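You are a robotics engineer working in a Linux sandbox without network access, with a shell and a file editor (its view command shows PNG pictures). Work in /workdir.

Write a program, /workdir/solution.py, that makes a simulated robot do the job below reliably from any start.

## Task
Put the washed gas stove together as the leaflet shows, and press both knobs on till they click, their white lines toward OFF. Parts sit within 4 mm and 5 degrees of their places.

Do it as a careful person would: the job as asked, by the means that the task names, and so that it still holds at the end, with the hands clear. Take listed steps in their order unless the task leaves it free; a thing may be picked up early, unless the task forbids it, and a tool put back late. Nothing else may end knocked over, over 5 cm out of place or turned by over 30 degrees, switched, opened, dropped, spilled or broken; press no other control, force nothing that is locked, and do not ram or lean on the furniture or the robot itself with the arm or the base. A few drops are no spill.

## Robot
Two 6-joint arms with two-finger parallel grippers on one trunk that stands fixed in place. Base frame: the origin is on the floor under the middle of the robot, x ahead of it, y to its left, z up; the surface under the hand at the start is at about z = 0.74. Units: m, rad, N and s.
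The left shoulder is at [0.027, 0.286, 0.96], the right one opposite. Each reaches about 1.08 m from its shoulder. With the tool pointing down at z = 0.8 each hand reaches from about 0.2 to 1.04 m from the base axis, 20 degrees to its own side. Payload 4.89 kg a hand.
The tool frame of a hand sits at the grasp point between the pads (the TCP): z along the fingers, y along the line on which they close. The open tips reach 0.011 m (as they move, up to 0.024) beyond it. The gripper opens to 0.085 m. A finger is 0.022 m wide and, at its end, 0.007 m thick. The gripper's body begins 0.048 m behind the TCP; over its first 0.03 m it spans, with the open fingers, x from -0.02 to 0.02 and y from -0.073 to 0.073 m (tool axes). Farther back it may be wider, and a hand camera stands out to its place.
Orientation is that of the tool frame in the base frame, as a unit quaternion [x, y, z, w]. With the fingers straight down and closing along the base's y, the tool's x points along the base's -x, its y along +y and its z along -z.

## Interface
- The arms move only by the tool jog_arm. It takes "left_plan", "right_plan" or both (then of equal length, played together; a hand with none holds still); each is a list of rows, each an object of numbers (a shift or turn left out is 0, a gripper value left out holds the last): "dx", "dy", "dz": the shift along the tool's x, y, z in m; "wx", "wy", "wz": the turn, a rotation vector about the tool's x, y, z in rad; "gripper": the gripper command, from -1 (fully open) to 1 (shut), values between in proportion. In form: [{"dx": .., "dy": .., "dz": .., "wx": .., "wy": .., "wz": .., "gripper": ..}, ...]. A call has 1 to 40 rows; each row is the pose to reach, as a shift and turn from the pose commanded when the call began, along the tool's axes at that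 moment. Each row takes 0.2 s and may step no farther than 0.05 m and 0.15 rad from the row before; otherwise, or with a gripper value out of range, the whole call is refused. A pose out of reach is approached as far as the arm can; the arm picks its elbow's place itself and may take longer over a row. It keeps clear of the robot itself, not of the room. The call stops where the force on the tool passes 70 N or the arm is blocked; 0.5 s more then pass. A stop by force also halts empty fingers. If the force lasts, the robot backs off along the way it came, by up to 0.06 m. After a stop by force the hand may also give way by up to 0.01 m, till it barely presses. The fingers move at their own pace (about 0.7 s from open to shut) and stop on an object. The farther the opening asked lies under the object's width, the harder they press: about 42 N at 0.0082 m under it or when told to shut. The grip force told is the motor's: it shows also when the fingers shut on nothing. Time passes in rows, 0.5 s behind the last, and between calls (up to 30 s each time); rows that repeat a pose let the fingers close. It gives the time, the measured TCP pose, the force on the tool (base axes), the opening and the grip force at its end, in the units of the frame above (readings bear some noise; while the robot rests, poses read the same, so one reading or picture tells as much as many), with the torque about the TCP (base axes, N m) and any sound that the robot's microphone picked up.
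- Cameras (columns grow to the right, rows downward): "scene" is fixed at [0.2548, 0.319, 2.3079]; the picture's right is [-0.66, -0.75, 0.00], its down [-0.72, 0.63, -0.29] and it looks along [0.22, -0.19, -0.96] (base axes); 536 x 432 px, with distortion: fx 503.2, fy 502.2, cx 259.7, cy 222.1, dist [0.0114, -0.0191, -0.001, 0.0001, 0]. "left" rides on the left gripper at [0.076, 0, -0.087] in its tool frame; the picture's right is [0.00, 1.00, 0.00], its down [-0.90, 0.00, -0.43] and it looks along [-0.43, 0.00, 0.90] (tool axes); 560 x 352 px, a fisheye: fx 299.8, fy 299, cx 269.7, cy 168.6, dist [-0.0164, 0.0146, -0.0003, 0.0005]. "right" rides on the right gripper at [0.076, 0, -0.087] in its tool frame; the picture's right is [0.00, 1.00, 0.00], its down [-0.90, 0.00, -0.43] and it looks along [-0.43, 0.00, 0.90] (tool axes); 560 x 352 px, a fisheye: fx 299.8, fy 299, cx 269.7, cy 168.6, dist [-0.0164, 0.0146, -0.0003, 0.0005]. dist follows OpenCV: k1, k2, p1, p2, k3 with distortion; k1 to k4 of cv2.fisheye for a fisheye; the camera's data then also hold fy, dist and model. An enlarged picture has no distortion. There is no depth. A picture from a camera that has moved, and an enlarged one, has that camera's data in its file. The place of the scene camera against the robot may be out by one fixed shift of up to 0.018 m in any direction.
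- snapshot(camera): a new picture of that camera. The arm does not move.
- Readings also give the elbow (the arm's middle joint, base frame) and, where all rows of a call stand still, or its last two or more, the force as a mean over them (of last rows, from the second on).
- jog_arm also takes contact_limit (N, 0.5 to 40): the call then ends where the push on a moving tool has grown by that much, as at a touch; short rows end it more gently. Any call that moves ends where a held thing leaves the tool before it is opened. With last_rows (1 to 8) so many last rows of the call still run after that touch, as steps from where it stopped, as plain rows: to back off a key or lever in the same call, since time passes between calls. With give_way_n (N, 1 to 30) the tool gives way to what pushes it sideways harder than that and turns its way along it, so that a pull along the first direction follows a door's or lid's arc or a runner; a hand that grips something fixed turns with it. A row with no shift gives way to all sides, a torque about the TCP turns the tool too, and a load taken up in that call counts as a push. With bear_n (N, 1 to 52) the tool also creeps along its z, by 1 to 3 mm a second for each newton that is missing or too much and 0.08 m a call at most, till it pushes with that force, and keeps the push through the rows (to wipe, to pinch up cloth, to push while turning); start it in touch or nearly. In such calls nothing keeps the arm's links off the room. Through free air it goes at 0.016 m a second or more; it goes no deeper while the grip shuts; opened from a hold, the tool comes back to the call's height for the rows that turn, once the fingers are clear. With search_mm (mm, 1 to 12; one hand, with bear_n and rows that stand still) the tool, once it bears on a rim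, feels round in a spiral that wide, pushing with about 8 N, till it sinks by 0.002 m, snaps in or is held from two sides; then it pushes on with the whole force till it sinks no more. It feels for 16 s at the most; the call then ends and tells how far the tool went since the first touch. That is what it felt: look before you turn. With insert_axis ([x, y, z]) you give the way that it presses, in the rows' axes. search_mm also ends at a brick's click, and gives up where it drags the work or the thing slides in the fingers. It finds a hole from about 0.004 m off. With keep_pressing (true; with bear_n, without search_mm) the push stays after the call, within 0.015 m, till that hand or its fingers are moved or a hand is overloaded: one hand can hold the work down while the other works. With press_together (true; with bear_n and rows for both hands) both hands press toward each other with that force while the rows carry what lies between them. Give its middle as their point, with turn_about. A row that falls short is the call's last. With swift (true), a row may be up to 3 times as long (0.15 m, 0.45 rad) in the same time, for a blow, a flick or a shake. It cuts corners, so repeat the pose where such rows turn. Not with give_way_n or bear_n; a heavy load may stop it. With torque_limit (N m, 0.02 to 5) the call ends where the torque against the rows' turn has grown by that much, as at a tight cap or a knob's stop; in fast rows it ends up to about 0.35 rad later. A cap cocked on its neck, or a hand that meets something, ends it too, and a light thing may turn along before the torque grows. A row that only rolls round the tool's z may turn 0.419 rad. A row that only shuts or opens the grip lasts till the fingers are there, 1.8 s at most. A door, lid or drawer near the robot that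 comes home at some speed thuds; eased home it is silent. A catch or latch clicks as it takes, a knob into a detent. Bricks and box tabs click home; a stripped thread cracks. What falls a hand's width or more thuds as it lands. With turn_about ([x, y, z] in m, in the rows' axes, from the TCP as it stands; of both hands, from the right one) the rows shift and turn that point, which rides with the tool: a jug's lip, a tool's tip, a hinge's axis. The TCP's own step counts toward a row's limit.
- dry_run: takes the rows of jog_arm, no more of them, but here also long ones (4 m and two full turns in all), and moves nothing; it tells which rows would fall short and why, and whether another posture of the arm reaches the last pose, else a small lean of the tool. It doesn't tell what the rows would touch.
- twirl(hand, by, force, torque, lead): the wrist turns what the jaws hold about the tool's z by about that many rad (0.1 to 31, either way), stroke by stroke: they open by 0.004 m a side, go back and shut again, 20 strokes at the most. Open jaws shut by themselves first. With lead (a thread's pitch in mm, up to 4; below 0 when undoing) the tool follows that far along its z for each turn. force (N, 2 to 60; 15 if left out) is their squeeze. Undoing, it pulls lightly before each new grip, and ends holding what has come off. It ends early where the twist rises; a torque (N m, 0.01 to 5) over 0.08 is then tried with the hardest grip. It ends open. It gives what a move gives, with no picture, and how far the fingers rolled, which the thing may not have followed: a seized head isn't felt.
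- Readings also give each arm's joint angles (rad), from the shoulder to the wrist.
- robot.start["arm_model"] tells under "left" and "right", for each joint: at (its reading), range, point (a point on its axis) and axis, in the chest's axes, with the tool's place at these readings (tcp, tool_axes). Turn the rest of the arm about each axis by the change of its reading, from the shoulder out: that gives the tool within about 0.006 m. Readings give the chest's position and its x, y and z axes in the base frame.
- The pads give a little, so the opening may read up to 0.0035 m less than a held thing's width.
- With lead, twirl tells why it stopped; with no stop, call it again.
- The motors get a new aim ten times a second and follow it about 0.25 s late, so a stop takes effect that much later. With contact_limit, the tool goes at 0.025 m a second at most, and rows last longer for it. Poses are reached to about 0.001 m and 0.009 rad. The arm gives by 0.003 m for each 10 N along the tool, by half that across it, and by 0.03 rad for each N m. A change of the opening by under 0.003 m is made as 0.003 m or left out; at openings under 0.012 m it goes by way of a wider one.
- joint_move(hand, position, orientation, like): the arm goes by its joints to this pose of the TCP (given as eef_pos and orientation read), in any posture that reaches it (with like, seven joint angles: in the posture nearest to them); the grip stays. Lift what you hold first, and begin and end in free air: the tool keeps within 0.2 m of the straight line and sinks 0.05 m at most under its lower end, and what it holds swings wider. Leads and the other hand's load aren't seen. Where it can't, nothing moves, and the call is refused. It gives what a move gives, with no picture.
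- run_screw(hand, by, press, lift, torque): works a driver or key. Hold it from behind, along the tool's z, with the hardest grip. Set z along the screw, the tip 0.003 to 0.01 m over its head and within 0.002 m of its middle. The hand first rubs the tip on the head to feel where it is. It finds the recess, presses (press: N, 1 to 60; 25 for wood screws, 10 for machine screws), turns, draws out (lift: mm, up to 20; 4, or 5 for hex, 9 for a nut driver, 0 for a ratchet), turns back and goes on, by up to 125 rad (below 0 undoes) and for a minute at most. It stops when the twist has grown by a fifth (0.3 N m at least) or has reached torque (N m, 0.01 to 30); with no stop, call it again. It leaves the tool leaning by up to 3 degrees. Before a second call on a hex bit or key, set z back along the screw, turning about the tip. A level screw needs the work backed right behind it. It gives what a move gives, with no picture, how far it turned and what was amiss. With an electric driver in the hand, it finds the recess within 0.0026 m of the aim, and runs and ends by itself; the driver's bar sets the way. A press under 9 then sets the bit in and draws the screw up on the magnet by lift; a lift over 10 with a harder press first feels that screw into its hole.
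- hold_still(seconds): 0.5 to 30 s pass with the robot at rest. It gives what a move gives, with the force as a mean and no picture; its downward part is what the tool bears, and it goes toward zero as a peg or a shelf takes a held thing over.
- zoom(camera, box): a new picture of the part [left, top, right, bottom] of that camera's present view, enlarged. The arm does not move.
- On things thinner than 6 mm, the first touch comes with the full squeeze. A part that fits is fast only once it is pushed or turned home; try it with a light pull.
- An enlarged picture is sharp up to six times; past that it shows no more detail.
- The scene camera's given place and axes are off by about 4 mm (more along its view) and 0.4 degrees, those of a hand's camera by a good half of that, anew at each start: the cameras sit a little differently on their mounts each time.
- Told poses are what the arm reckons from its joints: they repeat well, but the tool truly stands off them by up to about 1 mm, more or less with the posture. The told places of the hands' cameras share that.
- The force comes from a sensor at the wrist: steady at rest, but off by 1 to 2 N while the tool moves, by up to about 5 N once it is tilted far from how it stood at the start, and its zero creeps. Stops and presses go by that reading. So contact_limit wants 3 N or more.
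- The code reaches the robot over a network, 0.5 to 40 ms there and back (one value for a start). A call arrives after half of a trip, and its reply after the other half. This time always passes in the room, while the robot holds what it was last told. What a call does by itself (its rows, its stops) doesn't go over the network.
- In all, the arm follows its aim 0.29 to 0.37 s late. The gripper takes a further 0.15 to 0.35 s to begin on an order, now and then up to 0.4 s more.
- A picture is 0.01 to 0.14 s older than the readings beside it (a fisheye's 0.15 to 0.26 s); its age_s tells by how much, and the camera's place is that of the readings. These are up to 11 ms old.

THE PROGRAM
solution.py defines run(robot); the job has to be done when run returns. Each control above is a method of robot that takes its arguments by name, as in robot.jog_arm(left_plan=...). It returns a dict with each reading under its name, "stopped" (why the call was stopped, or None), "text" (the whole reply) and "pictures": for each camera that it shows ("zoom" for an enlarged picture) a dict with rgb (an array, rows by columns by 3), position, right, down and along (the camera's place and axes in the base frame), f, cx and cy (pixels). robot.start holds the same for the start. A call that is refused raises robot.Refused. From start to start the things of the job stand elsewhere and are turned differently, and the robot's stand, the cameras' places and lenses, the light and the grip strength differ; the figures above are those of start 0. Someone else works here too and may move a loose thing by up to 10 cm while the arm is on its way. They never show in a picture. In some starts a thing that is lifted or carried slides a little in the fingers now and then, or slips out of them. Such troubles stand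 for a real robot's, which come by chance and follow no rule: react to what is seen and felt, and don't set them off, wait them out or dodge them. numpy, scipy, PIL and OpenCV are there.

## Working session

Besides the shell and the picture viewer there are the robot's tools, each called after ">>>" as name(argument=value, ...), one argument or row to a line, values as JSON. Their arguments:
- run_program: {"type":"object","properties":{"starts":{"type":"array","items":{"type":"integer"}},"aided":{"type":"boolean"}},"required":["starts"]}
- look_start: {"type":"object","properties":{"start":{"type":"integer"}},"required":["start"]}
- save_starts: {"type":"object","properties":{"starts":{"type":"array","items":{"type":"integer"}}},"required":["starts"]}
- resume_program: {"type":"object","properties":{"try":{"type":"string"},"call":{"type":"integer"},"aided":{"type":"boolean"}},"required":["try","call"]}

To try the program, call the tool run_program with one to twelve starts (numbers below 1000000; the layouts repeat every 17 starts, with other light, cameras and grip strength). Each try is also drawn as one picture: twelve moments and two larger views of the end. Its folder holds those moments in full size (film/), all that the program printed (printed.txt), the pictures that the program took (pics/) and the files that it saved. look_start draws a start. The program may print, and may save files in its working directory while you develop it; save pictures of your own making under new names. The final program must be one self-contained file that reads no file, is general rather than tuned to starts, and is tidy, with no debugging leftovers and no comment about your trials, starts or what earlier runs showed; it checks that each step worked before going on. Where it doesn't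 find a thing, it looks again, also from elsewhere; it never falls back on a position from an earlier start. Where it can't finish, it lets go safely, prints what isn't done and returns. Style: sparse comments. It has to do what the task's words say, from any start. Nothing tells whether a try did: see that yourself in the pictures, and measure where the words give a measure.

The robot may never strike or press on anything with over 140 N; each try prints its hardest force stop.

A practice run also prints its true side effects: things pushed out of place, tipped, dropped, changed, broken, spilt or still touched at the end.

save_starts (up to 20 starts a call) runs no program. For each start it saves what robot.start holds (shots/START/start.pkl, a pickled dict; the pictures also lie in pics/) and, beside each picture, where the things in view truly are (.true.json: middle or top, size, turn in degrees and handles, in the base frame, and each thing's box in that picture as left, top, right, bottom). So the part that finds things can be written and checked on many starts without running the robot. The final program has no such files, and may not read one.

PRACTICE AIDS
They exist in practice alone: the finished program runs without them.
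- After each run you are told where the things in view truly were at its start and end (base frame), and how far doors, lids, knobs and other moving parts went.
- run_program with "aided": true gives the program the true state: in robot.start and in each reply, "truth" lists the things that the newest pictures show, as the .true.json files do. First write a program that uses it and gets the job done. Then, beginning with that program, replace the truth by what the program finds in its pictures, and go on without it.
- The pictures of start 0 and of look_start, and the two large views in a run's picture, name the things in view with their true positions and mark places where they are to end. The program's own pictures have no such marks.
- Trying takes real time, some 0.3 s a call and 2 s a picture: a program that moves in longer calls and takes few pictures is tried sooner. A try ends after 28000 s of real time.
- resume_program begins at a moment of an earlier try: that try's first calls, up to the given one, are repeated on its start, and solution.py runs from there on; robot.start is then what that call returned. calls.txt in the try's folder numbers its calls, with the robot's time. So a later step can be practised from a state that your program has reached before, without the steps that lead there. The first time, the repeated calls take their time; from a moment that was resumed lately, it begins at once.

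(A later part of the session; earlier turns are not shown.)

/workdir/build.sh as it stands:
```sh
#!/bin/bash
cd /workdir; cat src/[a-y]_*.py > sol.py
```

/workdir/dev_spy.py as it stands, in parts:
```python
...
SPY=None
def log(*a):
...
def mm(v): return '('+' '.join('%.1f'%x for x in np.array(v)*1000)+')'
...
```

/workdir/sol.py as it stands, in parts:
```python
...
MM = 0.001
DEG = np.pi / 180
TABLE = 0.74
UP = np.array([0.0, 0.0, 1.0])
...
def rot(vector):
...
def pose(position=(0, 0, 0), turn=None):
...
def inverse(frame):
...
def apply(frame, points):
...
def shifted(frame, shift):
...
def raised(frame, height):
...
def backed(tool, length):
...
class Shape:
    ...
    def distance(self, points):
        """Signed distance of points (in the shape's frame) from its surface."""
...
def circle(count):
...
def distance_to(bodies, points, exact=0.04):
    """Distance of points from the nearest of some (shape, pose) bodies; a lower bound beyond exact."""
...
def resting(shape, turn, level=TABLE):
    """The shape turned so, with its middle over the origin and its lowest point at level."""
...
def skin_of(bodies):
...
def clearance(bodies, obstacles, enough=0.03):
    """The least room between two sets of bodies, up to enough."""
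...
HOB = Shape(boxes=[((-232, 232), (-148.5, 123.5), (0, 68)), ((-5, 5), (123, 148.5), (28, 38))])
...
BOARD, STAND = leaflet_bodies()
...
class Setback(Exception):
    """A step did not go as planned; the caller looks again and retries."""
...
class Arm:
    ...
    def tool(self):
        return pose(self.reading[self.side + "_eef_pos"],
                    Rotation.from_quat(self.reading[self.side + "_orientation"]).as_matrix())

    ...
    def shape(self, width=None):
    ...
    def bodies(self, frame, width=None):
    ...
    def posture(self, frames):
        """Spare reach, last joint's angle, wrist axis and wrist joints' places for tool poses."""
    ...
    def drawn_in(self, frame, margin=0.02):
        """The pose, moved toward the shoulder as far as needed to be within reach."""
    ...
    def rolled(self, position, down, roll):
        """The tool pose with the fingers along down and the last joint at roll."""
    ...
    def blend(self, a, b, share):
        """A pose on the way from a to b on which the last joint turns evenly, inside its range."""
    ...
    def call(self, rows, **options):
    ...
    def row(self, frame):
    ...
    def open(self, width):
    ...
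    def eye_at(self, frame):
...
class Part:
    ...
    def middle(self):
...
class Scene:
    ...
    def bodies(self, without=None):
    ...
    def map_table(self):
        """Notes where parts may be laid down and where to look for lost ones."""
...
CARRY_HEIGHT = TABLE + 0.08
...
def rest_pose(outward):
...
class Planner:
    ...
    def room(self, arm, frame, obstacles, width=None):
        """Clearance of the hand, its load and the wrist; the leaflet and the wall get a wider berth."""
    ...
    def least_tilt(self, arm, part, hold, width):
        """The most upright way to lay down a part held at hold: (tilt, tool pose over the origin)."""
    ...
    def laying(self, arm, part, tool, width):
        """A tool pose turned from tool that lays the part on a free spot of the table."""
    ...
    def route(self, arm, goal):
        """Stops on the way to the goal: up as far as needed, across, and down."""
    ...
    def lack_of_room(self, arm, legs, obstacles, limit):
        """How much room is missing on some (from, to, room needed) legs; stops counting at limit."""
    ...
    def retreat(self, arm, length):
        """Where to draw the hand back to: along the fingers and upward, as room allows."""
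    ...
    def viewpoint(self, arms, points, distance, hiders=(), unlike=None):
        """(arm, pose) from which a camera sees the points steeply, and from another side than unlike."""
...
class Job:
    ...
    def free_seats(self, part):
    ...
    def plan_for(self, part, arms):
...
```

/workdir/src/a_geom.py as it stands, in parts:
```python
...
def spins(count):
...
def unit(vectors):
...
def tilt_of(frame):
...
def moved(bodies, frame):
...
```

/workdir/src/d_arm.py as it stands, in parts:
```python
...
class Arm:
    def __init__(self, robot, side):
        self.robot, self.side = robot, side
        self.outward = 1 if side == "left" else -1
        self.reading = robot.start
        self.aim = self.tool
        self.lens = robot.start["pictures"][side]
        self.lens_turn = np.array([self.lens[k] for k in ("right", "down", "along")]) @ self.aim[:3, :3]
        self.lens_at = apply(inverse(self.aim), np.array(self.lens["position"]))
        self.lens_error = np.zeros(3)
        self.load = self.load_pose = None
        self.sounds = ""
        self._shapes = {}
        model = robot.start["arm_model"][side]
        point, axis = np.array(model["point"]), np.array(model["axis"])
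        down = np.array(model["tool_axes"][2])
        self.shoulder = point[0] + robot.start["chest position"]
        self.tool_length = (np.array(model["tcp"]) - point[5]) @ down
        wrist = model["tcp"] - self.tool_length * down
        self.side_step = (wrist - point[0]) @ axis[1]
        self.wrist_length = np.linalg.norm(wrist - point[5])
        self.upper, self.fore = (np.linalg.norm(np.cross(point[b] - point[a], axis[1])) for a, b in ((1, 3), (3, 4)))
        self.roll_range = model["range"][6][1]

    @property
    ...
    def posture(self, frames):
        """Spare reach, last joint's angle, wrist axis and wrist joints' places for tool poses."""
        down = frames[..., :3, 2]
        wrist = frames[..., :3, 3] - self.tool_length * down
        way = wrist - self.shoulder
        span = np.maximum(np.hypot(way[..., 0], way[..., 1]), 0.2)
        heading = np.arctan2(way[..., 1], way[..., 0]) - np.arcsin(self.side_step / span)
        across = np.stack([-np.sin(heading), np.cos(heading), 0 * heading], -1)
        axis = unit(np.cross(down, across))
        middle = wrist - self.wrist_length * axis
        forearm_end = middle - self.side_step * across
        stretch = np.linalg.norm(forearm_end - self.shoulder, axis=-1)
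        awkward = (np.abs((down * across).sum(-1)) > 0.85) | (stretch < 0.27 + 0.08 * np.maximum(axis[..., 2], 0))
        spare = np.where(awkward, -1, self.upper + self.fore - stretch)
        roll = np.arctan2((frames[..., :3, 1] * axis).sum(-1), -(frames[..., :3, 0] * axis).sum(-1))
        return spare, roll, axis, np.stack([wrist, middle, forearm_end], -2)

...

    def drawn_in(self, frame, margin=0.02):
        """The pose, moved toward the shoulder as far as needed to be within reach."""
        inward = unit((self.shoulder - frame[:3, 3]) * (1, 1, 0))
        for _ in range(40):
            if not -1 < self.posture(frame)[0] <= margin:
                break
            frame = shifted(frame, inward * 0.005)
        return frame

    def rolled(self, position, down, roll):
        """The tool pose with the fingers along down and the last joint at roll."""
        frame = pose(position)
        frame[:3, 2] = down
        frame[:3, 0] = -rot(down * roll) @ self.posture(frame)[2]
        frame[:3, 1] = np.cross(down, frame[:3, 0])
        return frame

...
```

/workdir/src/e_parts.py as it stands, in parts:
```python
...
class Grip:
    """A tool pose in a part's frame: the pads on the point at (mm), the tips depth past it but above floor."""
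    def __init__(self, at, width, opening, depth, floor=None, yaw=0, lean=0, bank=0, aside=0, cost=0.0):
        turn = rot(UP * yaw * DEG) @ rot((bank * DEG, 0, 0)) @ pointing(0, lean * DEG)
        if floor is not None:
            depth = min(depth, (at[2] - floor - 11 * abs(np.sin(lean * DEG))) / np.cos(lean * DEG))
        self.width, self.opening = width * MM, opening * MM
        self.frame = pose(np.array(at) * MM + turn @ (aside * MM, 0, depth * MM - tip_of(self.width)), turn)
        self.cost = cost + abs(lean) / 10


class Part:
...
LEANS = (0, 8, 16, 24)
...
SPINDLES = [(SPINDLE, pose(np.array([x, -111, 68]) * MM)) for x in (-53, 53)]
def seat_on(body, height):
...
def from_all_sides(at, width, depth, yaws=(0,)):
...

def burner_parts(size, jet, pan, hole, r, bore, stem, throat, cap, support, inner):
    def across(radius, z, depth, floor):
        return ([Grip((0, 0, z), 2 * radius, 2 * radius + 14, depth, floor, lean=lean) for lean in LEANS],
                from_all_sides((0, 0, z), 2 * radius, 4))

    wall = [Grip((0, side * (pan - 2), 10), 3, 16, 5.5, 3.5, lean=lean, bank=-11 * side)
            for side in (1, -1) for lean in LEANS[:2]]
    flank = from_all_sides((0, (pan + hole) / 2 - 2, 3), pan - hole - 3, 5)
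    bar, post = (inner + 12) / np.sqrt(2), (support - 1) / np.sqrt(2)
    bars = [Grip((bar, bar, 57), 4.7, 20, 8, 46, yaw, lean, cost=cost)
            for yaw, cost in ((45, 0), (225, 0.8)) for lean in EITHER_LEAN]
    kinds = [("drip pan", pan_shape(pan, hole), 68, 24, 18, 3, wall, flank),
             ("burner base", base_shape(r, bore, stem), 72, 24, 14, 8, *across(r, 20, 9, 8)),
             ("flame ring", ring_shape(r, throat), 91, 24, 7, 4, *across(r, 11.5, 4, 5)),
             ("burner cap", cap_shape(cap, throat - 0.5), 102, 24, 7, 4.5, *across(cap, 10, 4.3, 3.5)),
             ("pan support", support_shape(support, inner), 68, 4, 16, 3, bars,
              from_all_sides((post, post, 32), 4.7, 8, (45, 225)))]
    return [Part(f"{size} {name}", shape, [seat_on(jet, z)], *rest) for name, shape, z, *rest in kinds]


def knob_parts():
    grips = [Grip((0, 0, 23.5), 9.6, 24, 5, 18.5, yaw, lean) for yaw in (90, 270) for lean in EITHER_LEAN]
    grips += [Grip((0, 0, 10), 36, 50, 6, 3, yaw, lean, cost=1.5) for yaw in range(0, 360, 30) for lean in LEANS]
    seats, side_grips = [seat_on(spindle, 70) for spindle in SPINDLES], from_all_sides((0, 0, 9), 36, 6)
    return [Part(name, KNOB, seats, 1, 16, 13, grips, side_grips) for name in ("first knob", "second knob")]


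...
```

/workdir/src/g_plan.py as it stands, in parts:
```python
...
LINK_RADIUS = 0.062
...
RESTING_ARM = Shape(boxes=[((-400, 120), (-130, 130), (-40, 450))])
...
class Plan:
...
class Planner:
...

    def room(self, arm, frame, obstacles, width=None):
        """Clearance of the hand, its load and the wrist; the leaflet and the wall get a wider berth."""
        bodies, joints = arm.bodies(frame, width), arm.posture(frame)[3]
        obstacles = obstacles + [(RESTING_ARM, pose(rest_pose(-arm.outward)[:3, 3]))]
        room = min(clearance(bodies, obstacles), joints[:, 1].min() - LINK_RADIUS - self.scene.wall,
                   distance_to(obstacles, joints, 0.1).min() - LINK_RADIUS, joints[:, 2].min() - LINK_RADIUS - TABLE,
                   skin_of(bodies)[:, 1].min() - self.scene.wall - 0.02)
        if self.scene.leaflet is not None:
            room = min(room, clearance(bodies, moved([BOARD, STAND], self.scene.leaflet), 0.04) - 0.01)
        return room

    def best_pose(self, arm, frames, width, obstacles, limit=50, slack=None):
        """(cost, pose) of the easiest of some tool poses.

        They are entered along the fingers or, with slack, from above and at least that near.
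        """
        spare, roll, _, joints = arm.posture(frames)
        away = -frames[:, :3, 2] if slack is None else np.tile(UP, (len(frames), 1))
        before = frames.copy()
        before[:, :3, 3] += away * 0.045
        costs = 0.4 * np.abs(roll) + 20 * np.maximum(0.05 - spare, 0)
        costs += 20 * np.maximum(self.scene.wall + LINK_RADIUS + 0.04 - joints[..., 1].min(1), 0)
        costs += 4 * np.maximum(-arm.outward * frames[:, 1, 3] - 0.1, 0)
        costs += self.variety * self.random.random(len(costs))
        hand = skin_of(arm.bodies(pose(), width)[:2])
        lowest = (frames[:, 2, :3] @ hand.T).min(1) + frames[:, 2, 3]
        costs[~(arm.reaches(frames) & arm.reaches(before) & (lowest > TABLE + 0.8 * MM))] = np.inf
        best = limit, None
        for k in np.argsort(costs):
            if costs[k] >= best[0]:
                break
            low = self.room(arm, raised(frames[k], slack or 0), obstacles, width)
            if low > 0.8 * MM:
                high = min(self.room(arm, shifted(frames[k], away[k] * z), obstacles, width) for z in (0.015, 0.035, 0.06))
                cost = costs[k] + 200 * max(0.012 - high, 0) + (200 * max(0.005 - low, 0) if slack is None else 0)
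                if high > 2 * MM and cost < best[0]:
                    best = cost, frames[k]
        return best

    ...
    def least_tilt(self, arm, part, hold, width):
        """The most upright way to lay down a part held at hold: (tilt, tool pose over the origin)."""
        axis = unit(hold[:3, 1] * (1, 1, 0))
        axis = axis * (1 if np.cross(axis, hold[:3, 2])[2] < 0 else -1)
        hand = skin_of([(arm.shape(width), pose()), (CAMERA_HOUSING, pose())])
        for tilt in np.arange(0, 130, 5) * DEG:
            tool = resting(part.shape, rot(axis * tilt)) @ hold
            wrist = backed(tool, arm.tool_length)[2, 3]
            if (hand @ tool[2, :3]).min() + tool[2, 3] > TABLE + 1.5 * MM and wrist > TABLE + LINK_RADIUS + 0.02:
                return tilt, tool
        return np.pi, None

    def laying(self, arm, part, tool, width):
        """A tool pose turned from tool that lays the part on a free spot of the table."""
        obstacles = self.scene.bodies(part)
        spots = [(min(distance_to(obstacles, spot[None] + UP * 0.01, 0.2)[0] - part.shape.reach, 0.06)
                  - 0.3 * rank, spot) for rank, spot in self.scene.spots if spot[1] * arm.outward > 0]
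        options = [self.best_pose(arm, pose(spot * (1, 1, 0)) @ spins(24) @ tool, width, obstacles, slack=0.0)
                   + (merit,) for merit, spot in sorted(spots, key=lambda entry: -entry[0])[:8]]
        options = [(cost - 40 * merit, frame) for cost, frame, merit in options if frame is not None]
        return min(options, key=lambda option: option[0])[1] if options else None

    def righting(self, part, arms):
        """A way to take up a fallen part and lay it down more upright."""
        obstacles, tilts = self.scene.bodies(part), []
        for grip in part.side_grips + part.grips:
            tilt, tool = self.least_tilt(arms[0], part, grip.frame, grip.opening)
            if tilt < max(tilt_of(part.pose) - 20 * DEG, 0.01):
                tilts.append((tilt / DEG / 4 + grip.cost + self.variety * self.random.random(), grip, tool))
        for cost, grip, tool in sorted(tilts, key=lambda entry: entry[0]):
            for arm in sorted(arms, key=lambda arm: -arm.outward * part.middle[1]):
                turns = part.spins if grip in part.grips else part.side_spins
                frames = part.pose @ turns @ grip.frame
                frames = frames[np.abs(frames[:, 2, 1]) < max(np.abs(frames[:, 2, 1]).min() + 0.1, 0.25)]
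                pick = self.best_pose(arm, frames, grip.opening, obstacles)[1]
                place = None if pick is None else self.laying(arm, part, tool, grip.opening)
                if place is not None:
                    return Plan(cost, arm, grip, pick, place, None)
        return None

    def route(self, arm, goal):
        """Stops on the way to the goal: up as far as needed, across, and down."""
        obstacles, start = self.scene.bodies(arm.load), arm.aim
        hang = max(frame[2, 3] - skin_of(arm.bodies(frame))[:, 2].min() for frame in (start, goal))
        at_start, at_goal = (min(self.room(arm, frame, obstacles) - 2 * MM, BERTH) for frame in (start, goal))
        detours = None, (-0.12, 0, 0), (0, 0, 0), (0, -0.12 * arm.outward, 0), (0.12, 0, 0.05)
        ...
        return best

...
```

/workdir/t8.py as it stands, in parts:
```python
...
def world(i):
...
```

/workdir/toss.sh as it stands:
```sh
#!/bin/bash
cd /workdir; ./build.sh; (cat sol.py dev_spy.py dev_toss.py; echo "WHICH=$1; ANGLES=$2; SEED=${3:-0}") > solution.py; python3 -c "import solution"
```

```bash
cd /workdir && cat > t13.py <<'E'
from tools import *
from sol import *
from t8 import world
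import sys,time,collections
from scipy.spatial import ConvexHull
rng=np.random.default_rng(int(sys.argv[1])); N=int(sys.argv[2])
_st={}
def stable(name,sh):
    if name in _st: return _st[name]
    g=np.random.default_rng(0).uniform((-sh.radius,-sh.radius,0),(sh.radius,sh.radius,sh.height),(200000,3)); com=g[sh.distance(g)<0].mean(0); com[:2]=0
    H=ConvexHull(sh.skin); out=[]
    for eq,s in zip(H.equations,H.simplices):
        n=eq[:3]; p=com-(com@n+eq[3])*n
        if (H.equations[:,:3]@p+H.equations[:,3]).max()<2e-5:
            t=np.degrees(np.arccos(-n[2]))
            if not any(abs(t-o[0])<6 for o in out): out.append((t,n))
    _st[name]=out; return out
def setarm(a,f,w=None):
    a.aim=f; a.reading=dict(a.reading); a.reading[a.side+'_eef_pos']=f[:3,3]; a.reading[a.side+'_orientation']=Rotation.from_matrix(f[:3,:3]).as_quat()
    if w is not None: a.reading[a.side+'_width']=w
def go(j,a,g):
    j.planner.route(a,g); setarm(a,g)
stats=collections.Counter(); t0=time.time()
for it in range(N):
    i=rng.integers(17); j=world(i); sc=j.scene
    if any(p.pose is None for p in sc.parts): continue
    sc.wall=max(sc.wall,min(p.middle[1] for p in sc.parts)-0.19); sc.map_table()
    k=rng.integers(12); part=sc.parts[k]
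    for p in sc.parts[:k]:
        p.seat=j.free_seats(p)[0]; p.pose=sc.stove@p.seat
    att=stable(part.name,part.shape); t,n=att[rng.integers(len(att))]
    R=Rotation.align_vectors([[0,0,-1]],[n])[0].as_matrix()
    start=part.pose[:3,3]; end=(sc.stove@j.free_seats(part)[0])[:3,3]
    for _ in range(200):
        s=0 if rng.random()<.5 else rng.random(); xy=(start+(end-start)*s)[:2]+rng.normal(size=2)*0.04
        on=distance_to([(HOB,sc.stove)],np.array([[*xy,TABLE+.03]]),1)[0]<0
        f=shifted(resting(part.shape,rot(UP*rng.uniform(0,6.28))@R,TABLE+0.068*on),np.r_[xy,0])
        if xy[1]>sc.wall+0.12 and clearance([(part.shape,raised(f,1*MM))],sc.bodies(part))>0: break
    else: continue
    part.pose=f
    for a in j.arms: setarm(a,rest_pose(a.outward),0.085)
    stage='view'; res='ok'
    try:
        pts=apply(f,part.shape.skin[::len(part.shape.skin)//80+1])+UP*2*MM; part.pose=None
        a,v=j.planner.viewpoint(j.arms,pts,0.14+1.3*part.shape.reach,sc.bodies()); go(j,a,v)
        a,v2=j.planner.viewpoint([a],pts,0.14+1.3*part.shape.reach,sc.bodies(),a.eye_at(v)); go(j,a,v2)
        part.pose=f; stage='plan'
        pl=j.plan_for(part,j.arms); a=pl.arm; stage='to pick'
        go(j,a,backed(pl.pick,.045)); setarm(a,pl.pick,pl.grip.width); a.load,a.load_pose=part,inverse(pl.pick)@f
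        if pl.seat is None:
            stage='lay'; tl,tool=j.planner.least_tilt(a,part,inverse(a.load_pose),pl.grip.opening)
            place=j.planner.laying(a,part,tool,pl.grip.opening); go(j,a,raised(place,.03)); setarm(a,place,pl.grip.opening)
            part.pose=place@a.load_pose; a.load=None; res='ok->%d'%(round(tl/DEG/15)*15); stage='leave'
            setarm(a,j.planner.retreat(a,.08)); near=np.r_[part.middle[:2],TABLE]; part.pose=None
            a2,v=j.planner.viewpoint([a],near+UP*.03+circle(8)*.05,0.33); go(j,a,v)
        else:
            stage='carry'; go(j,a,raised(pl.place,.03))
    except Setback as e:
        res='FAIL '+stage; print(i,part.name,'t%.0f'%t,'on' if on else '',np.round(xy,3),stage,e,'near %.0f'%(1000*clearance([(part.shape,raised(f,.004*on))],[b for b in sc.bodies(part) if not(on and b[0] is HOB)],.06)))
    stats[(part.name.replace('first ','').replace('second ',''),'t%d'%t,res)]+=1
d=collections.defaultdict(list)
for (n,t,r),c in sorted(stats.items()): d[n,t].append('%s:%d'%(r,c))
for k in d: print(*k,' '.join(d[k]))
print(time.time()-t0)
E
(timeout 550 python3 t13.py 1 260 > o1.txt 2>&1 &) ; timeout 550 python3 t13.py 2 260 > o2.txt 2>&1; sleep 5; cat o1.txt | cut -c1-150 | head -120
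```

```text
14 second knob t180  [0.699 0.566] lay no free way for the left arm near 60
6 first knob t110  [ 0.855 -0.28 ] plan no grip on the first knob near 11
4 small drip pan t180  [ 0.454 -0.295] lay no free way for the right arm near 28
12 large drip pan t180 on [0.655 0.111] to pick no free way for the left arm near 15
5 small pan support t180  [ 0.896 -0.156] lay no free way for the right arm near 26
14 large flame ring t180  [0.467 0.371] lay no free way for the left arm near 60
13 small pan support t105  [ 0.712 -0.185] to pick no free way for the right arm near 15
7 small flame ring t90  [ 0.585 -0.334] lay no free way for the left arm near 60
7 second knob t90  [0.654 0.273] plan no grip on the second knob near 40
6 small burner base t180  [ 0.541 -0.546] lay no free way for the right arm near 60
16 large burner cap t90  [0.702 0.172] plan no grip on the large burner cap near 4
9 small burner cap t90  [ 0.599 -0.333] to pick no free way for the left arm near 42
16 small pan support t180  [ 0.785 -0.239] to pick no free way for the left arm near 40
8 small drip pan t180  [ 0.569 -0.348] lay no free way for the left arm near 40
11 large flame ring t89  [0.813 0.447] plan no grip on the large flame ring near 5
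knob t0 ok:12
knob t109 FAIL plan:1 ok->0:4 ok->15:1 ok->30:1 ok->60:1
knob t137 ok->30:2 ok->45:2
knob t180 FAIL lay:1 ok->45:1 ok->60:8
knob t90 FAIL plan:1 ok->0:10 ok->15:2
large burner base t0 ok:10
large burner base t180 ok->60:3
large burner base t55 ok->0:7
large burner cap t0 ok:10
large burner cap t180 ok->60:7 ok->75:3
large burner cap t90 FAIL plan:1 ok->0:4
large drip pan t0 ok:9
large drip pan t180 FAIL to pick:1 ok->30:3 ok->45:5
large flame ring t0 ok:6
large flame ring t180 FAIL lay:1 ok->60:12 ok->75:1
large flame ring t89 FAIL plan:1 ok->0:9
large pan support t0 ok:5
large pan support t108 ok->0:4 ok->15:2
large pan support t180 ok->30:3
large pan support t90 ok->0:5
small burner base t0 ok:11
small burner base t180 FAIL lay:1 ok->60:4 ok->75:1
small burner base t66 ok->0:6
small burner cap t0 ok:5
small burner cap t180 ok->45:1 ok->60:5 ok->75:2
small burner cap t28 ok:5
small burner cap t90 FAIL to pick:1 ok->0:2
small drip pan t0 ok:15
small drip pan t180 FAIL lay:2 ok->60:7
small flame ring t0 ok:6
small flame ring t180 ok->60:2 ok->75:2
small flame ring t90 FAIL lay:1 ok->0:4 ok->30:1
small pan support t0 ok:4
small pan support t105 FAIL to pick:1 ok->0:5
small pan support t180 FAIL lay:1 FAIL to pick:1 ok->45:1 ok->60:1
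small pan support t90 ok->0:2 ok->15:1
272.5594165325165
```

```bash
cd /workdir && python3 - <<'E'
s=open('t13.py').read()
s=s.replace('''    j.planner.route(a,g); setarm(a,g)
''','''    try: j.planner.route(a,g); setarm(a,g)
    except Setback:
        pickle.dump((j.scene,a.side,a.aim,a.width,a.load,a.load_pose,g),open('/tmp/fail_%s_%d.pkl'%(sys.argv[1],it),'wb')); raise
''')
open('t13.py','w').write(s)
E
cat > t14.py <<'E'
from tools import *
from sol import *
from t8 import world
import glob,sol
def setarm(a,f,w=None):
    a.aim=f; a.reading=dict(a.reading); a.reading[a.side+'_eef_pos']=f[:3,3]; a.reading[a.side+'_orientation']=Rotation.from_matrix(f[:3,:3]).as_quat()
    if w is not None: a.reading[a.side+'_width']=w
for fn in sorted(glob.glob('/tmp/fail_*.pkl')):
    sc,side,aim,w,load,lp,g=pickle.load(open(fn,'rb')); j=world(0); j.scene=j.planner.scene=sc; a=getattr(j,side); setarm(a,aim,w); a.load,a.load_pose=load,lp
    try: j.planner.route(a,g); print(fn,'ok'); continue
    except Setback: pass
    ob=sc.bodies(load); P=j.planner
    def d(f):
        s,r,ax,J=a.posture(f); return '%s dn%s sp%.2f room%.0f'%(np.round(f[:3,3],2),np.round(f[:3,2],1),s,1000*P.room(a,f,ob))
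    hang=max(f[2,3]-skin_of(a.bodies(f))[:,2].min() for f in (aim,g)); level=CARRY_HEIGHT+hang+.05
    st=[a.drawn_in(raised(f,max(level-f[2,3],0)),.011) for f in (aim,g)]
    half=a.blend(*st,.5); v=a.drawn_in(a.rolled(half[:3,3],-UP,a.posture(half)[1]))
    print(fn[10:],side[0],d(aim),'|',d(g),[round(1000*P.lack_of_room(a,[(x,y,0)],ob,.099)) for x,y in ((aim,st[0]),(st[0],v),(v,st[1]),(g,st[1]))])
E
rm -f /tmp/fail_*; (timeout 550 python3 t13.py 1 200 > o1.txt 2>&1 &) ; timeout 550 python3 t13.py 2 200 > o2.txt 2>&1; sleep 25; python3 t14.py
```

```text
1_144.pkl l [0.48 0.37 0.76] dn[-0.9 -0.2 -0.4] sp0.23 room30 | [0.62 0.38 0.8 ] dn[ 0.7  0.4 -0.6] sp0.48 room30 [0, 0, 99, 99]
1_169.pkl r [ 0.72 -0.06  0.91] dn[ 0.  0. -1.] sp0.15 room30 | [ 0.63 -0.23  0.86] dn[ 1.   0.1 -0.2] sp0.46 room14 [0, 0, 99, 99]
1_173.pkl l [ 0.57 -0.33  0.77] dn[ 0.7 -0.4 -0.6] sp0.14 room7 | [0.74 0.43 0.8 ] dn[-0.6 -0.2 -0.8] sp0.07 room30 [23, 23, 0, 0]
1_196.pkl r [ 0.53 -0.56  0.76] dn[ 0.4  0.8 -0.4] sp0.40 room30 | [ 0.65 -0.44  0.8 ] dn[ 0.8 -0.2 -0.6] sp0.48 room30 [0, 0, 99, 99]
1_59.pkl r [ 0.49 -0.28  0.76] dn[-0.8  0.5 -0.4] sp0.26 room10 | [ 0.65 -0.37  0.82] dn[ 0.8 -0.2 -0.5] sp0.47 room30 [0, 0, 99, 99]
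1_7.pkl l [0.7  0.58 0.77] dn[-0.  -1.  -0.2] sp0.10 room26 | [0.63 0.44 0.8 ] dn[ 0.7  0.4 -0.7] sp0.48 room30 [0, 0, 99, 99]
1_91.pkl l [0.66 0.03 0.95] dn[ 0.  0. -1.] sp0.17 room30 | [0.61 0.17 0.84] dn[ 0.9 -0.2 -0.4] sp0.47 room6 [0, 0, 99, 99]
1_99.pkl r [ 0.88 -0.22  0.79] dn[ 0.2  0.8 -0.6] sp0.17 room26 | [ 0.74 -0.32  0.87] dn[-0.3  1.  -0. ] sp0.08 room3 [0, 0, 0, 0]
2_115.pkl l [0.37 0.39 0.76] dn[-0.9 -0.4 -0.4] sp0.35 room30 | [0.62 0.38 0.8 ] dn[ 0.7  0.4 -0.6] sp0.48 room30 [0, 0, 99, 99]
2_122.pkl r [ 0.7  -0.66  0.82] dn[ 0.  0. -1.] sp0.24 room30 | [ 0.72 -0.67  0.82] dn[-0.3  0.1 -1. ] sp0.14 room4 [0, 0, 0, 0]
2_128.pkl l [0.6  0.41 0.76] dn[-0.7 -0.6 -0.4] sp0.15 room22 | [0.64 0.45 0.83] dn[ 0.8  0.4 -0.5] sp0.47 room30 [0, 0, 99, 99]
2_130.pkl l [0.57 0.38 0.76] dn[ 0.  -0.9 -0.4] sp0.35 room11 | [0.59 0.4  0.83] dn[ 0.6  0.6 -0.5] sp0.48 room30 [0, 0, 99, 99]
2_148.pkl l [0.42 0.42 1.07] dn[ 0.  0. -1.] sp0.39 room30 | [ 0.62 -0.3   0.88] dn[ 0.6 -0.4 -0.7] sp0.15 room3 [0, 0, 16, 10]
2_174.pkl r [ 0.69 -0.08  0.91] dn[ 0.  0. -1.] sp0.18 room30 | [ 0.62 -0.18  0.84] dn[ 0.9  0.3 -0.4] sp-1.00 room7 [0, 0, 99, 99]
2_183.pkl r [ 0.59 -0.27  0.76] dn[-0.6  0.7 -0.4] sp0.21 room2 | [ 0.65 -0.37  0.82] dn[ 0.8 -0.2 -0.5] sp0.47 room30 [0, 0, 99, 99]
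2_19.pkl r [ 0.52 -0.35  0.76] dn[-0.9 -0.  -0.4] sp0.18 room9 | [ 0.58 -0.28  0.82] dn[ 0.7 -0.4 -0.5] sp0.48 room12 [0, 0, 99, 99]
2_2.pkl r [ 0.69 -0.52  0.76] dn[ 0.8  0.3 -0.5] sp0.42 room13 | [ 0.6  -0.52  0.8 ] dn[ 0.5 -0.5 -0.6] sp0.49 room30 [0, 0, 99, 99]
2_59.pkl l [0.62 0.32 0.84] dn[ 0.  0. -1.] sp0.35 room29 | [0.58 0.31 0.8 ] dn[ 0.5 -0.7 -0.5] sp0.53 room30 [0, 0, 0, 99]
2_70.pkl l [0.69 0.21 1.  ] dn[ 0.  0. -1.] sp0.20 room30 | [0.56 0.18 0.84] dn[ 0.9  0.2 -0.4] sp0.47 room6 [0, 0, 99, 99]
2_93.pkl r [ 0.42 -0.42  1.07] dn[ 0.  0. -1.] sp0.39 room30 | [0.51 0.41 0.8 ] dn[ 0.8 -0.1 -0.6] sp0.03 room14 [0, 0, 99, 83]
```

```bash
cd /workdir && cat > ed.py <<'E'
def sub(f,a,b):
    f='/workdir/'+f; s=open(f).read(); assert s.count(a)==1,(f,a,s.count(a)); open(f,'w').write(s.replace(a,b))
def between(f,a,b,new):
    f='/workdir/'+f; s=open(f).read(); i=s.index(a); j=s.index(b,i) if b else len(s); open(f,'w').write(s[:i]+new+s[j:])
E
python3 - <<'E'
from ed import *
f='src/d_arm.py'
sub(f,'''        awkward = (np.abs((down * across).sum(-1)) > 0.85) | (stretch < 0.27 + 0.08 * np.maximum(axis[..., 2], 0))
        spare = np.where(awkward, -1, self.upper + self.fore - stretch)
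''','''        elbow = (self.fore ** 2 + stretch ** 2 - self.upper ** 2) / (2 * self.fore * stretch)
        bend = (np.arccos((forearm_end - self.shoulder)[..., 2] / stretch) + np.arccos(np.clip(elbow, -1, 1))
                + np.arctan2(axis[..., 2], np.cross(axis, across)[..., 2]))
        spare = np.min([self.upper + self.fore - stretch, stretch - 0.24, 0.2 * (self.bend_range - bend),
                        0.6 * (0.88 - np.abs((down * across).sum(-1)))], 0)
''')
sub(f,'''        self.roll_range = model["range"][6][1]
''','''        self.bend_range, self.roll_range = model["range"][4][1], model["range"][6][1]
''')
between(f,'    def drawn_in(','    def rolled(','''    def in_reach(self, frame, margin=0.02):
        """The pose, moved toward or away from the shoulder as far as needed to be within reach."""
        inward = unit((self.shoulder - frame[:3, 3]) * (1, 1, 0))
        frames = np.array([shifted(frame, inward * step) for step in sorted(np.arange(-40, 41) * 0.005, key=abs)])
        return frames[np.argmax(self.posture(frames)[0] > margin)]

''')
f='src/g_plan.py'
between(f,'    def room(','    def best_pose(','''    def room(self, arm, frame, obstacles, width=None):
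        """Clearance of the hand, its load and the wrist; the leaflet gets a wider berth."""
        bodies, joints = arm.bodies(frame, width), arm.posture(frame)[3]
        obstacles = obstacles + [(RESTING_ARM, pose(rest_pose(-arm.outward)[:3, 3]))]
        bounds = min(joints[:, 1].min() - LINK_RADIUS - 0.006 - self.scene.wall,
                     joints[:, 2].min() - LINK_RADIUS - 0.006 - TABLE,
                     skin_of(bodies)[:, 1].min() - 0.025 - self.scene.wall)
        room = min(clearance(bodies, obstacles), distance_to(obstacles, joints, 0.1).min() - LINK_RADIUS,
                   max(bounds, 5 * bounds))
        if self.scene.leaflet is not None:
            room = min(room, clearance(bodies, moved([BOARD, STAND], self.scene.leaflet), 0.04) - 0.01)
        return room

''')
sub(f,'''        axis = unit(hold[:3, 1] * (1, 1, 0))
        axis = axis * (1 if np.cross(axis, hold[:3, 2])[2] < 0 else -1)
''','''        axis = unit(np.cross(UP, hold[:3, 2]))
''')
between(f,'    def righting(','    def route(','''    def righting(self, part, arms):
        """A way to take up a fallen part and lay it down more upright, or at least in the open."""
        obstacles, options, best = self.scene.bodies(part), [], None
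        for grip in part.side_grips + part.grips:
            if grip.least_tilt is None:
                grip.least_tilt = self.least_tilt(arms[0], part, grip.frame, grip.opening)
            tilt, tool = grip.least_tilt
            if tilt < max(tilt_of(part.pose) + 5 * DEG, 50 * DEG):
                options.append((tilt / DEG / 5 + grip.cost + self.variety * self.random.random(), grip, tool))
        for (cost, grip, tool), arm in itertools.product(sorted(options, key=lambda option: option[0]), arms):
            limit = (best.cost if best else 60) - cost
            if limit < 0.5:
                break
            frames = part.pose @ (part.spins if grip in part.grips else part.side_spins) @ grip.frame
            banks = np.abs(frames[:, 2, 1])
            frames = frames[(banks < max(banks.min() + 0.1, 0.25)) & (frames[:, 2, 2] < 0)]
            more, pick = self.best_pose(arm, frames, grip.opening, obstacles, limit) if len(frames) else (0, None)
            place = None if pick is None else self.laying(arm, part, tool, grip.opening)
            if place is not None:
                best = Plan(cost + more, arm, grip, pick, place, None)
        return best

''')
sub(f,"costs += 4 * np.maximum(-arm.outward * frames[:, 1, 3] - 0.1, 0)","costs += 100 * np.maximum(-arm.outward * frames[:, 1, 3] - 0.1, 0) ** 2")
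f='src/e_parts.py'
sub(f,"        self.cost = cost + abs(lean) / 10\n","        self.cost = cost + min(abs(lean), 40) / 10\n        self.least_tilt = None\n")
sub(f,'''def burner_parts(''','''def by_the_faces(radius, height):
    return [Grip((0, 0, height / 2), height, height + 12, depth, bank=90, cost=4) for depth in (4, -radius / 3)]


def burner_parts(''')
sub(f,'''    def across(radius, z, depth, floor):
        return ([Grip((0, 0, z), 2 * radius, 2 * radius + 14, depth, floor, lean=lean) for lean in LEANS],
                from_all_sides((0, 0, z), 2 * radius, 4))
''','''    def across(radius, height, z, depth, floor):
        return ([Grip((0, 0, z), 2 * radius, 2 * radius + 14, depth, floor, lean=lean) for lean in LEANS],
                from_all_sides((0, 0, z), 2 * radius, 4) + by_the_faces(radius, height))
''')
sub(f,"across(r, 20, 9, 8)","across(r, 26, 20, 9, 8)"); sub(f,"across(r, 11.5, 4, 5)","across(r, 18, 11.5, 4, 5)"); sub(f,"across(cap, 10, 4.3, 3.5)","across(cap, 16, 10, 4.3, 3.5)")
sub(f,'''    seats, side_grips = [seat_on(spindle, 70) for spindle in SPINDLES], from_all_sides((0, 0, 9), 36, 6)
''','''    seats = [seat_on(spindle, 70) for spindle in SPINDLES]
    side_grips = from_all_sides((0, 0, 9), 36, 6) + by_the_faces(18, 28)
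''')
E
sed -i 's/drawn_in/in_reach/g' src/*.py t14.py dev_toss.py; ./build.sh; python3 t8.py 0 17 | grep -c NONE; rm -f /tmp/fail_*; (timeout 550 python3 t13.py 1 260 > o1.txt 2>&1 &) ; timeout 550 python3 t13.py 2 260 > o2.txt 2>&1; sleep 15; grep -h -E "^[0-9]" o1.txt o2.txt; python3 t14.py
```

```text
0
```

```bash
cd /workdir; pgrep -af t13; wc -l o1.txt o2.txt; tail -5 o1.txt; ls /tmp/fail_* 2>/dev/null | wc -l; grep -n "least_tilt\|in_reach" src/*.py | head -30
```

```text
  38 o1.txt
  10 o2.txt
  48 total
small pan support t0 ok:4
small pan support t105 ok->0:5 ok->15:1
small pan support t180 ok->45:1 ok->60:3
small pan support t90 ok->0:2 ok->15:1
253.7037649154663
0
src/d_arm.py:112:    def in_reach(self, frame, margin=0.02):
src/e_parts.py:15:        self.least_tilt = None
src/g_plan.py:84:    def least_tilt(self, arm, part, hold, width):
src/g_plan.py:109:            if grip.least_tilt is None:
src/g_plan.py:110:                grip.least_tilt = self.least_tilt(arms[0], part, grip.frame, grip.opening)
src/g_plan.py:111:            tilt, tool = grip.least_tilt
src/g_plan.py:136:            stops = [arm.in_reach(raised(frame, max(level - frame[2, 3], 0)), 0.011) for frame in (start, goal)]
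src/g_plan.py:141:                stops.insert(1, arm.in_reach(arm.rolled(half[:3, 3] + detour, -UP, arm.posture(half)[1])))
src/g_plan.py:170:        ways = [arm.in_reach(shifted(arm.aim, unit(way) * length), 0.011) for way in (UP + back, UP + back / 3, UP)]
src/g_plan.py:213:        yield arm.in_reach(raised(place, rise + 0.06))
src/h_job.py:60:                frame = arm.in_reach(pose((x + offset, y - offset * np.sign(y), SURVEY_HEIGHT), pointing(0)))
src/h_job.py:155:            self.go(arm, arm.in_reach(backed(plan.pick, LOOK_HEIGHT)))
src/h_job.py:263:        _, tool = self.planner.least_tilt(arm, part, inverse(arm.load_pose), opening)
```

```bash
cd /workdir && cat o2.txt; grep -c "" o1.txt; grep -E "FAIL|^[0-9]" o1.txt; grep -E "t180" o1.txt
```

```text
Traceback (most recent call last):
  File "/workdir/t13.py", line 54, in <module>
    place=j.planner.laying(a,part,tool,pl.grip.opening); go(j,a,raised(place,.03)); setarm(a,place,pl.grip.opening)
                                                                ~~~~~~^^^^^^^^^^^
  File "/workdir/sol.py", line 52, in raised
    return shifted(frame, UP * height)
  File "/workdir/sol.py", line 48, in shifted
    return pose(frame[:3, 3] + shift, frame[:3, :3])
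                ~~~~~^^^^^^^
TypeError: 'NoneType' object is not subscriptable
38
11 large flame ring t89  [0.813 0.447] plan no grip on the large flame ring near 5
large flame ring t89 FAIL plan:1 ok->0:9
253.7037649154663
knob t180 ok->45:1 ok->60:9
large burner base t180 ok->60:3
large burner cap t180 ok->60:9 ok->75:1
large drip pan t180 ok->30:4 ok->45:3 ok->60:2
large flame ring t180 ok->60:13 ok->75:1
large pan support t180 ok->30:3
small burner base t180 ok->60:5 ok->75:1
small burner cap t180 ok->45:1 ok->60:5 ok->75:2
small drip pan t180 ok->60:9
small flame ring t180 ok->60:3 ok->75:1
small pan support t180 ok->45:1 ok->60:3
```

```bash
cd /workdir && python3 - <<'E'
from ed import *
f='src/g_plan.py'
between(f,'    def laying(','    def righting(','''    def laying(self, arm, part, tool, width):
        """A tool pose turned from tool that lays the part on a free spot of the table."""
        obstacles, least, best = self.scene.bodies(part), 60, None
        spots = []
        for off_middle, spot in self.scene.spots:
            free = distance_to(obstacles, spot[None] + UP * 0.01, 0.2)[0] - part.shape.reach
            if free > 0 and spot[1] * arm.outward > 0:
                spots.append((40 * max(0.06 - free, 0) + 12 * off_middle, spot))
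        for cost, spot in sorted(spots, key=lambda entry: entry[0]):
            more, frame = self.best_pose(arm, pose(spot * (1, 1, 0)) @ spins(24) @ tool, width, obstacles,
                                         least - cost, 0.0)
            if frame is not None:
                least, best = cost + more, frame
        return best

''')
sub('t13.py',"            place=j.planner.laying(a,part,tool,pl.grip.opening); go","            place=j.planner.laying(a,part,tool,pl.grip.opening)\n            if place is None: raise Setback('no place')\n            go")
E
./build.sh; (timeout 500 python3 t13.py 3 260 > o1.txt 2>&1 &) ; timeout 500 python3 t13.py 2 260 > o2.txt 2>&1; sleep 20; grep -h -E "^[0-9]|Error" o1.txt o2.txt; python3 t14.py
```

```text
208.20683932304382
12 small drip pan t180 on [ 0.685 -0.2  ] lay no place near 11
209.16099643707275
```

```bash
cd /workdir && cat > dev_drop.py <<'E'


_follow=Arm.follow; _dropped={}; _rng=None
def follow(self,frames,**o):
    global _rng
    frames=list(frames)
    if _rng is None: _rng=np.random.default_rng(int(abs(SPY.start['left_eef_pos'][0])*1e5)+SEED)
    part=self.load
    if part is not None and len(frames)>14 and not o and part.name not in _dropped:
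        _dropped[part.name]=1
        if _rng.random()<PROB:
            k=int(_rng.uniform(*SPAN)*len(frames)); k=min(max(k,5),len(frames)-1)
            if k>34: _follow(self,frames[:k-20]); frames=frames[k-20:]; k=20
            rows=[self.row(f) for f in frames[:k+1]]
            for r in rows[-4:]: r['gripper']=float(np.clip(1-2*(self.width+0.02)/0.085,-1,1))
            self.load=None; self.call(rows); self.aim=self.tool; part.pose=frames[k-1]@self.load_pose
            log('DROP',part.name,mm(part.middle))
            raise Setback('dev drop')
    return _follow(self,frames,**o)
Arm.follow=follow
E
cat > drop.sh <<'E'
#!/bin/bash
cd /workdir; ./build.sh; (cat sol.py dev_spy.py dev_drop.py; echo "PROB=$1; SPAN=$2; SEED=${3:-0}") > solution.py; python3 -c "import solution"
E
chmod +x drop.sh; ./toss.sh "[0,1,8,9,4,7]" "[100,140,140]"
```

```text
(no output)
```

>>> run_program(
  starts=[3,8],
  aided=true,
)

```text
start 3: the program ran to its end; ended at 1479 s after 326 calls; force stops 0; side effects: none; picture: runs/015_start3/film.png
truly, at the start (base frame, m): gas stove middle [0.729, 0.095, 0.783], turned -86.0 degrees; large drip pan middle [0.692, 0.554, 0.748], turned -170.0 degrees; large burner base middle [0.54, 0.544, 0.753], turned 36.0 degrees; large flame ring middle [0.624, 0.706, 0.749], turned -6.0 degrees; large burner cap middle [0.793, 0.736, 0.748], turned -117.0 degrees; large pan support middle [0.891, 0.493, 0.771], turned -100.0 degrees; small drip pan middle [0.538, -0.251, 0.748], turned -87.0 degrees; small burner base middle [0.489, -0.416, 0.753], turned 47.0 degrees; small flame ring middle [0.722, -0.295, 0.749], turned 124.0 degrees; small burner cap middle [0.683, -0.217, 0.748], turned 62.0 degrees; small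 pan support middle [0.867, -0.354, 0.771], turned 179.0 degrees; stove knob middle [0.919, 0.644, 0.754], turned 45.0 degrees; stove knob middle [0.857, -0.223, 0.754], turned -101.0 degrees
truly, at the end (base frame, m): gas stove middle [0.729, 0.095, 0.783], turned -86.0 degrees; large drip pan middle [0.688, 0.552, 0.748], turned -170.0 degrees; large burner base middle [0.54, 0.544, 0.753], turned 36.0 degrees; large flame ring middle [0.68, 0.672, 0.749], turned 90.0 degrees; large burner cap middle [0.793, 0.736, 0.748], turned -117.0 degrees; large pan support middle [0.941, 0.443, 0.771], turned 59.0 degrees; small drip pan middle [0.538, -0.251, 0.748], turned -87.0 degrees; small burner base middle [0.489, -0.416, 0.753], turned 47.0 degrees; small flame ring middle [0.722, -0.295, 0.749], turned 124.0 degrees; small burner cap middle [0.679, -0.387, 0.748], turned -4.0 degrees; small pan support middle [0.594, -0.42, 0.795], turned 165.0 degrees; stove knob middle [0.919, 0.644, 0.754], turned 45.0 degrees; stove knob middle [0.857, -0.223, 0.754], turned -101.0 degrees

start 8: the program ran to its end; ended at 814 s after 241 calls; force stops 0; side effects: none; picture: runs/015_start8/film.png
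truly, at the start (base frame, m): gas stove middle [0.645, 0.009, 0.783], turned -88.0 degrees; large drip pan middle [0.533, 0.338, 0.748], turned 172.0 degrees; large burner base middle [0.524, 0.512, 0.753], turned 175.0 degrees; large flame ring middle [0.609, 0.495, 0.749], turned -107.0 degrees; large burner cap middle [0.634, 0.617, 0.748], turned 158.0 degrees; large pan support middle [0.843, 0.369, 0.771], turned -102.0 degrees; small drip pan middle [0.575, -0.359, 0.748], turned -84.0 degrees; small burner base middle [0.512, -0.466, 0.753], turned 171.0 degrees; small flame ring middle [0.933, -0.378, 0.749], turned 26.0 degrees; small burner cap middle [0.588, -0.488, 0.748], turned -155.0 degrees; small pan support middle [0.735, -0.353, 0.771], turned 71.0 degrees; stove knob middle [0.912, 0.57, 0.754], turned 1.0 degrees; stove knob middle [0.801, -0.494, 0.754], turned -57.0 degrees
truly, at the end (base frame, m): gas stove middle [0.645, 0.009, 0.783], turned -88.0 degrees; large drip pan middle [0.533, 0.338, 0.748], turned 172.0 degrees; large burner base middle [0.524, 0.512, 0.753], turned 175.0 degrees; large flame ring middle [0.691, 0.461, 0.749], turned -142.0 degrees; large burner cap middle [0.634, 0.617, 0.748], turned 158.0 degrees; large pan support middle [0.894, 0.398, 0.771], turned -103.0 degrees; small drip pan middle [0.575, -0.359, 0.748], turned -84.0 degrees; small burner base middle [0.512, -0.466, 0.753], turned 171.0 degrees; small flame ring middle [0.933, -0.378, 0.749], turned 26.0 degrees; small burner cap middle [0.657, -0.479, 0.748], turned 2.0 degrees; small pan support middle [0.755, -0.369, 0.771], turned 45.0 degrees; stove knob middle [0.912, 0.57, 0.754], turned 1.0 degrees; stove knob middle [0.801, -0.494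, 0.754], turned -57.0 degrees
```

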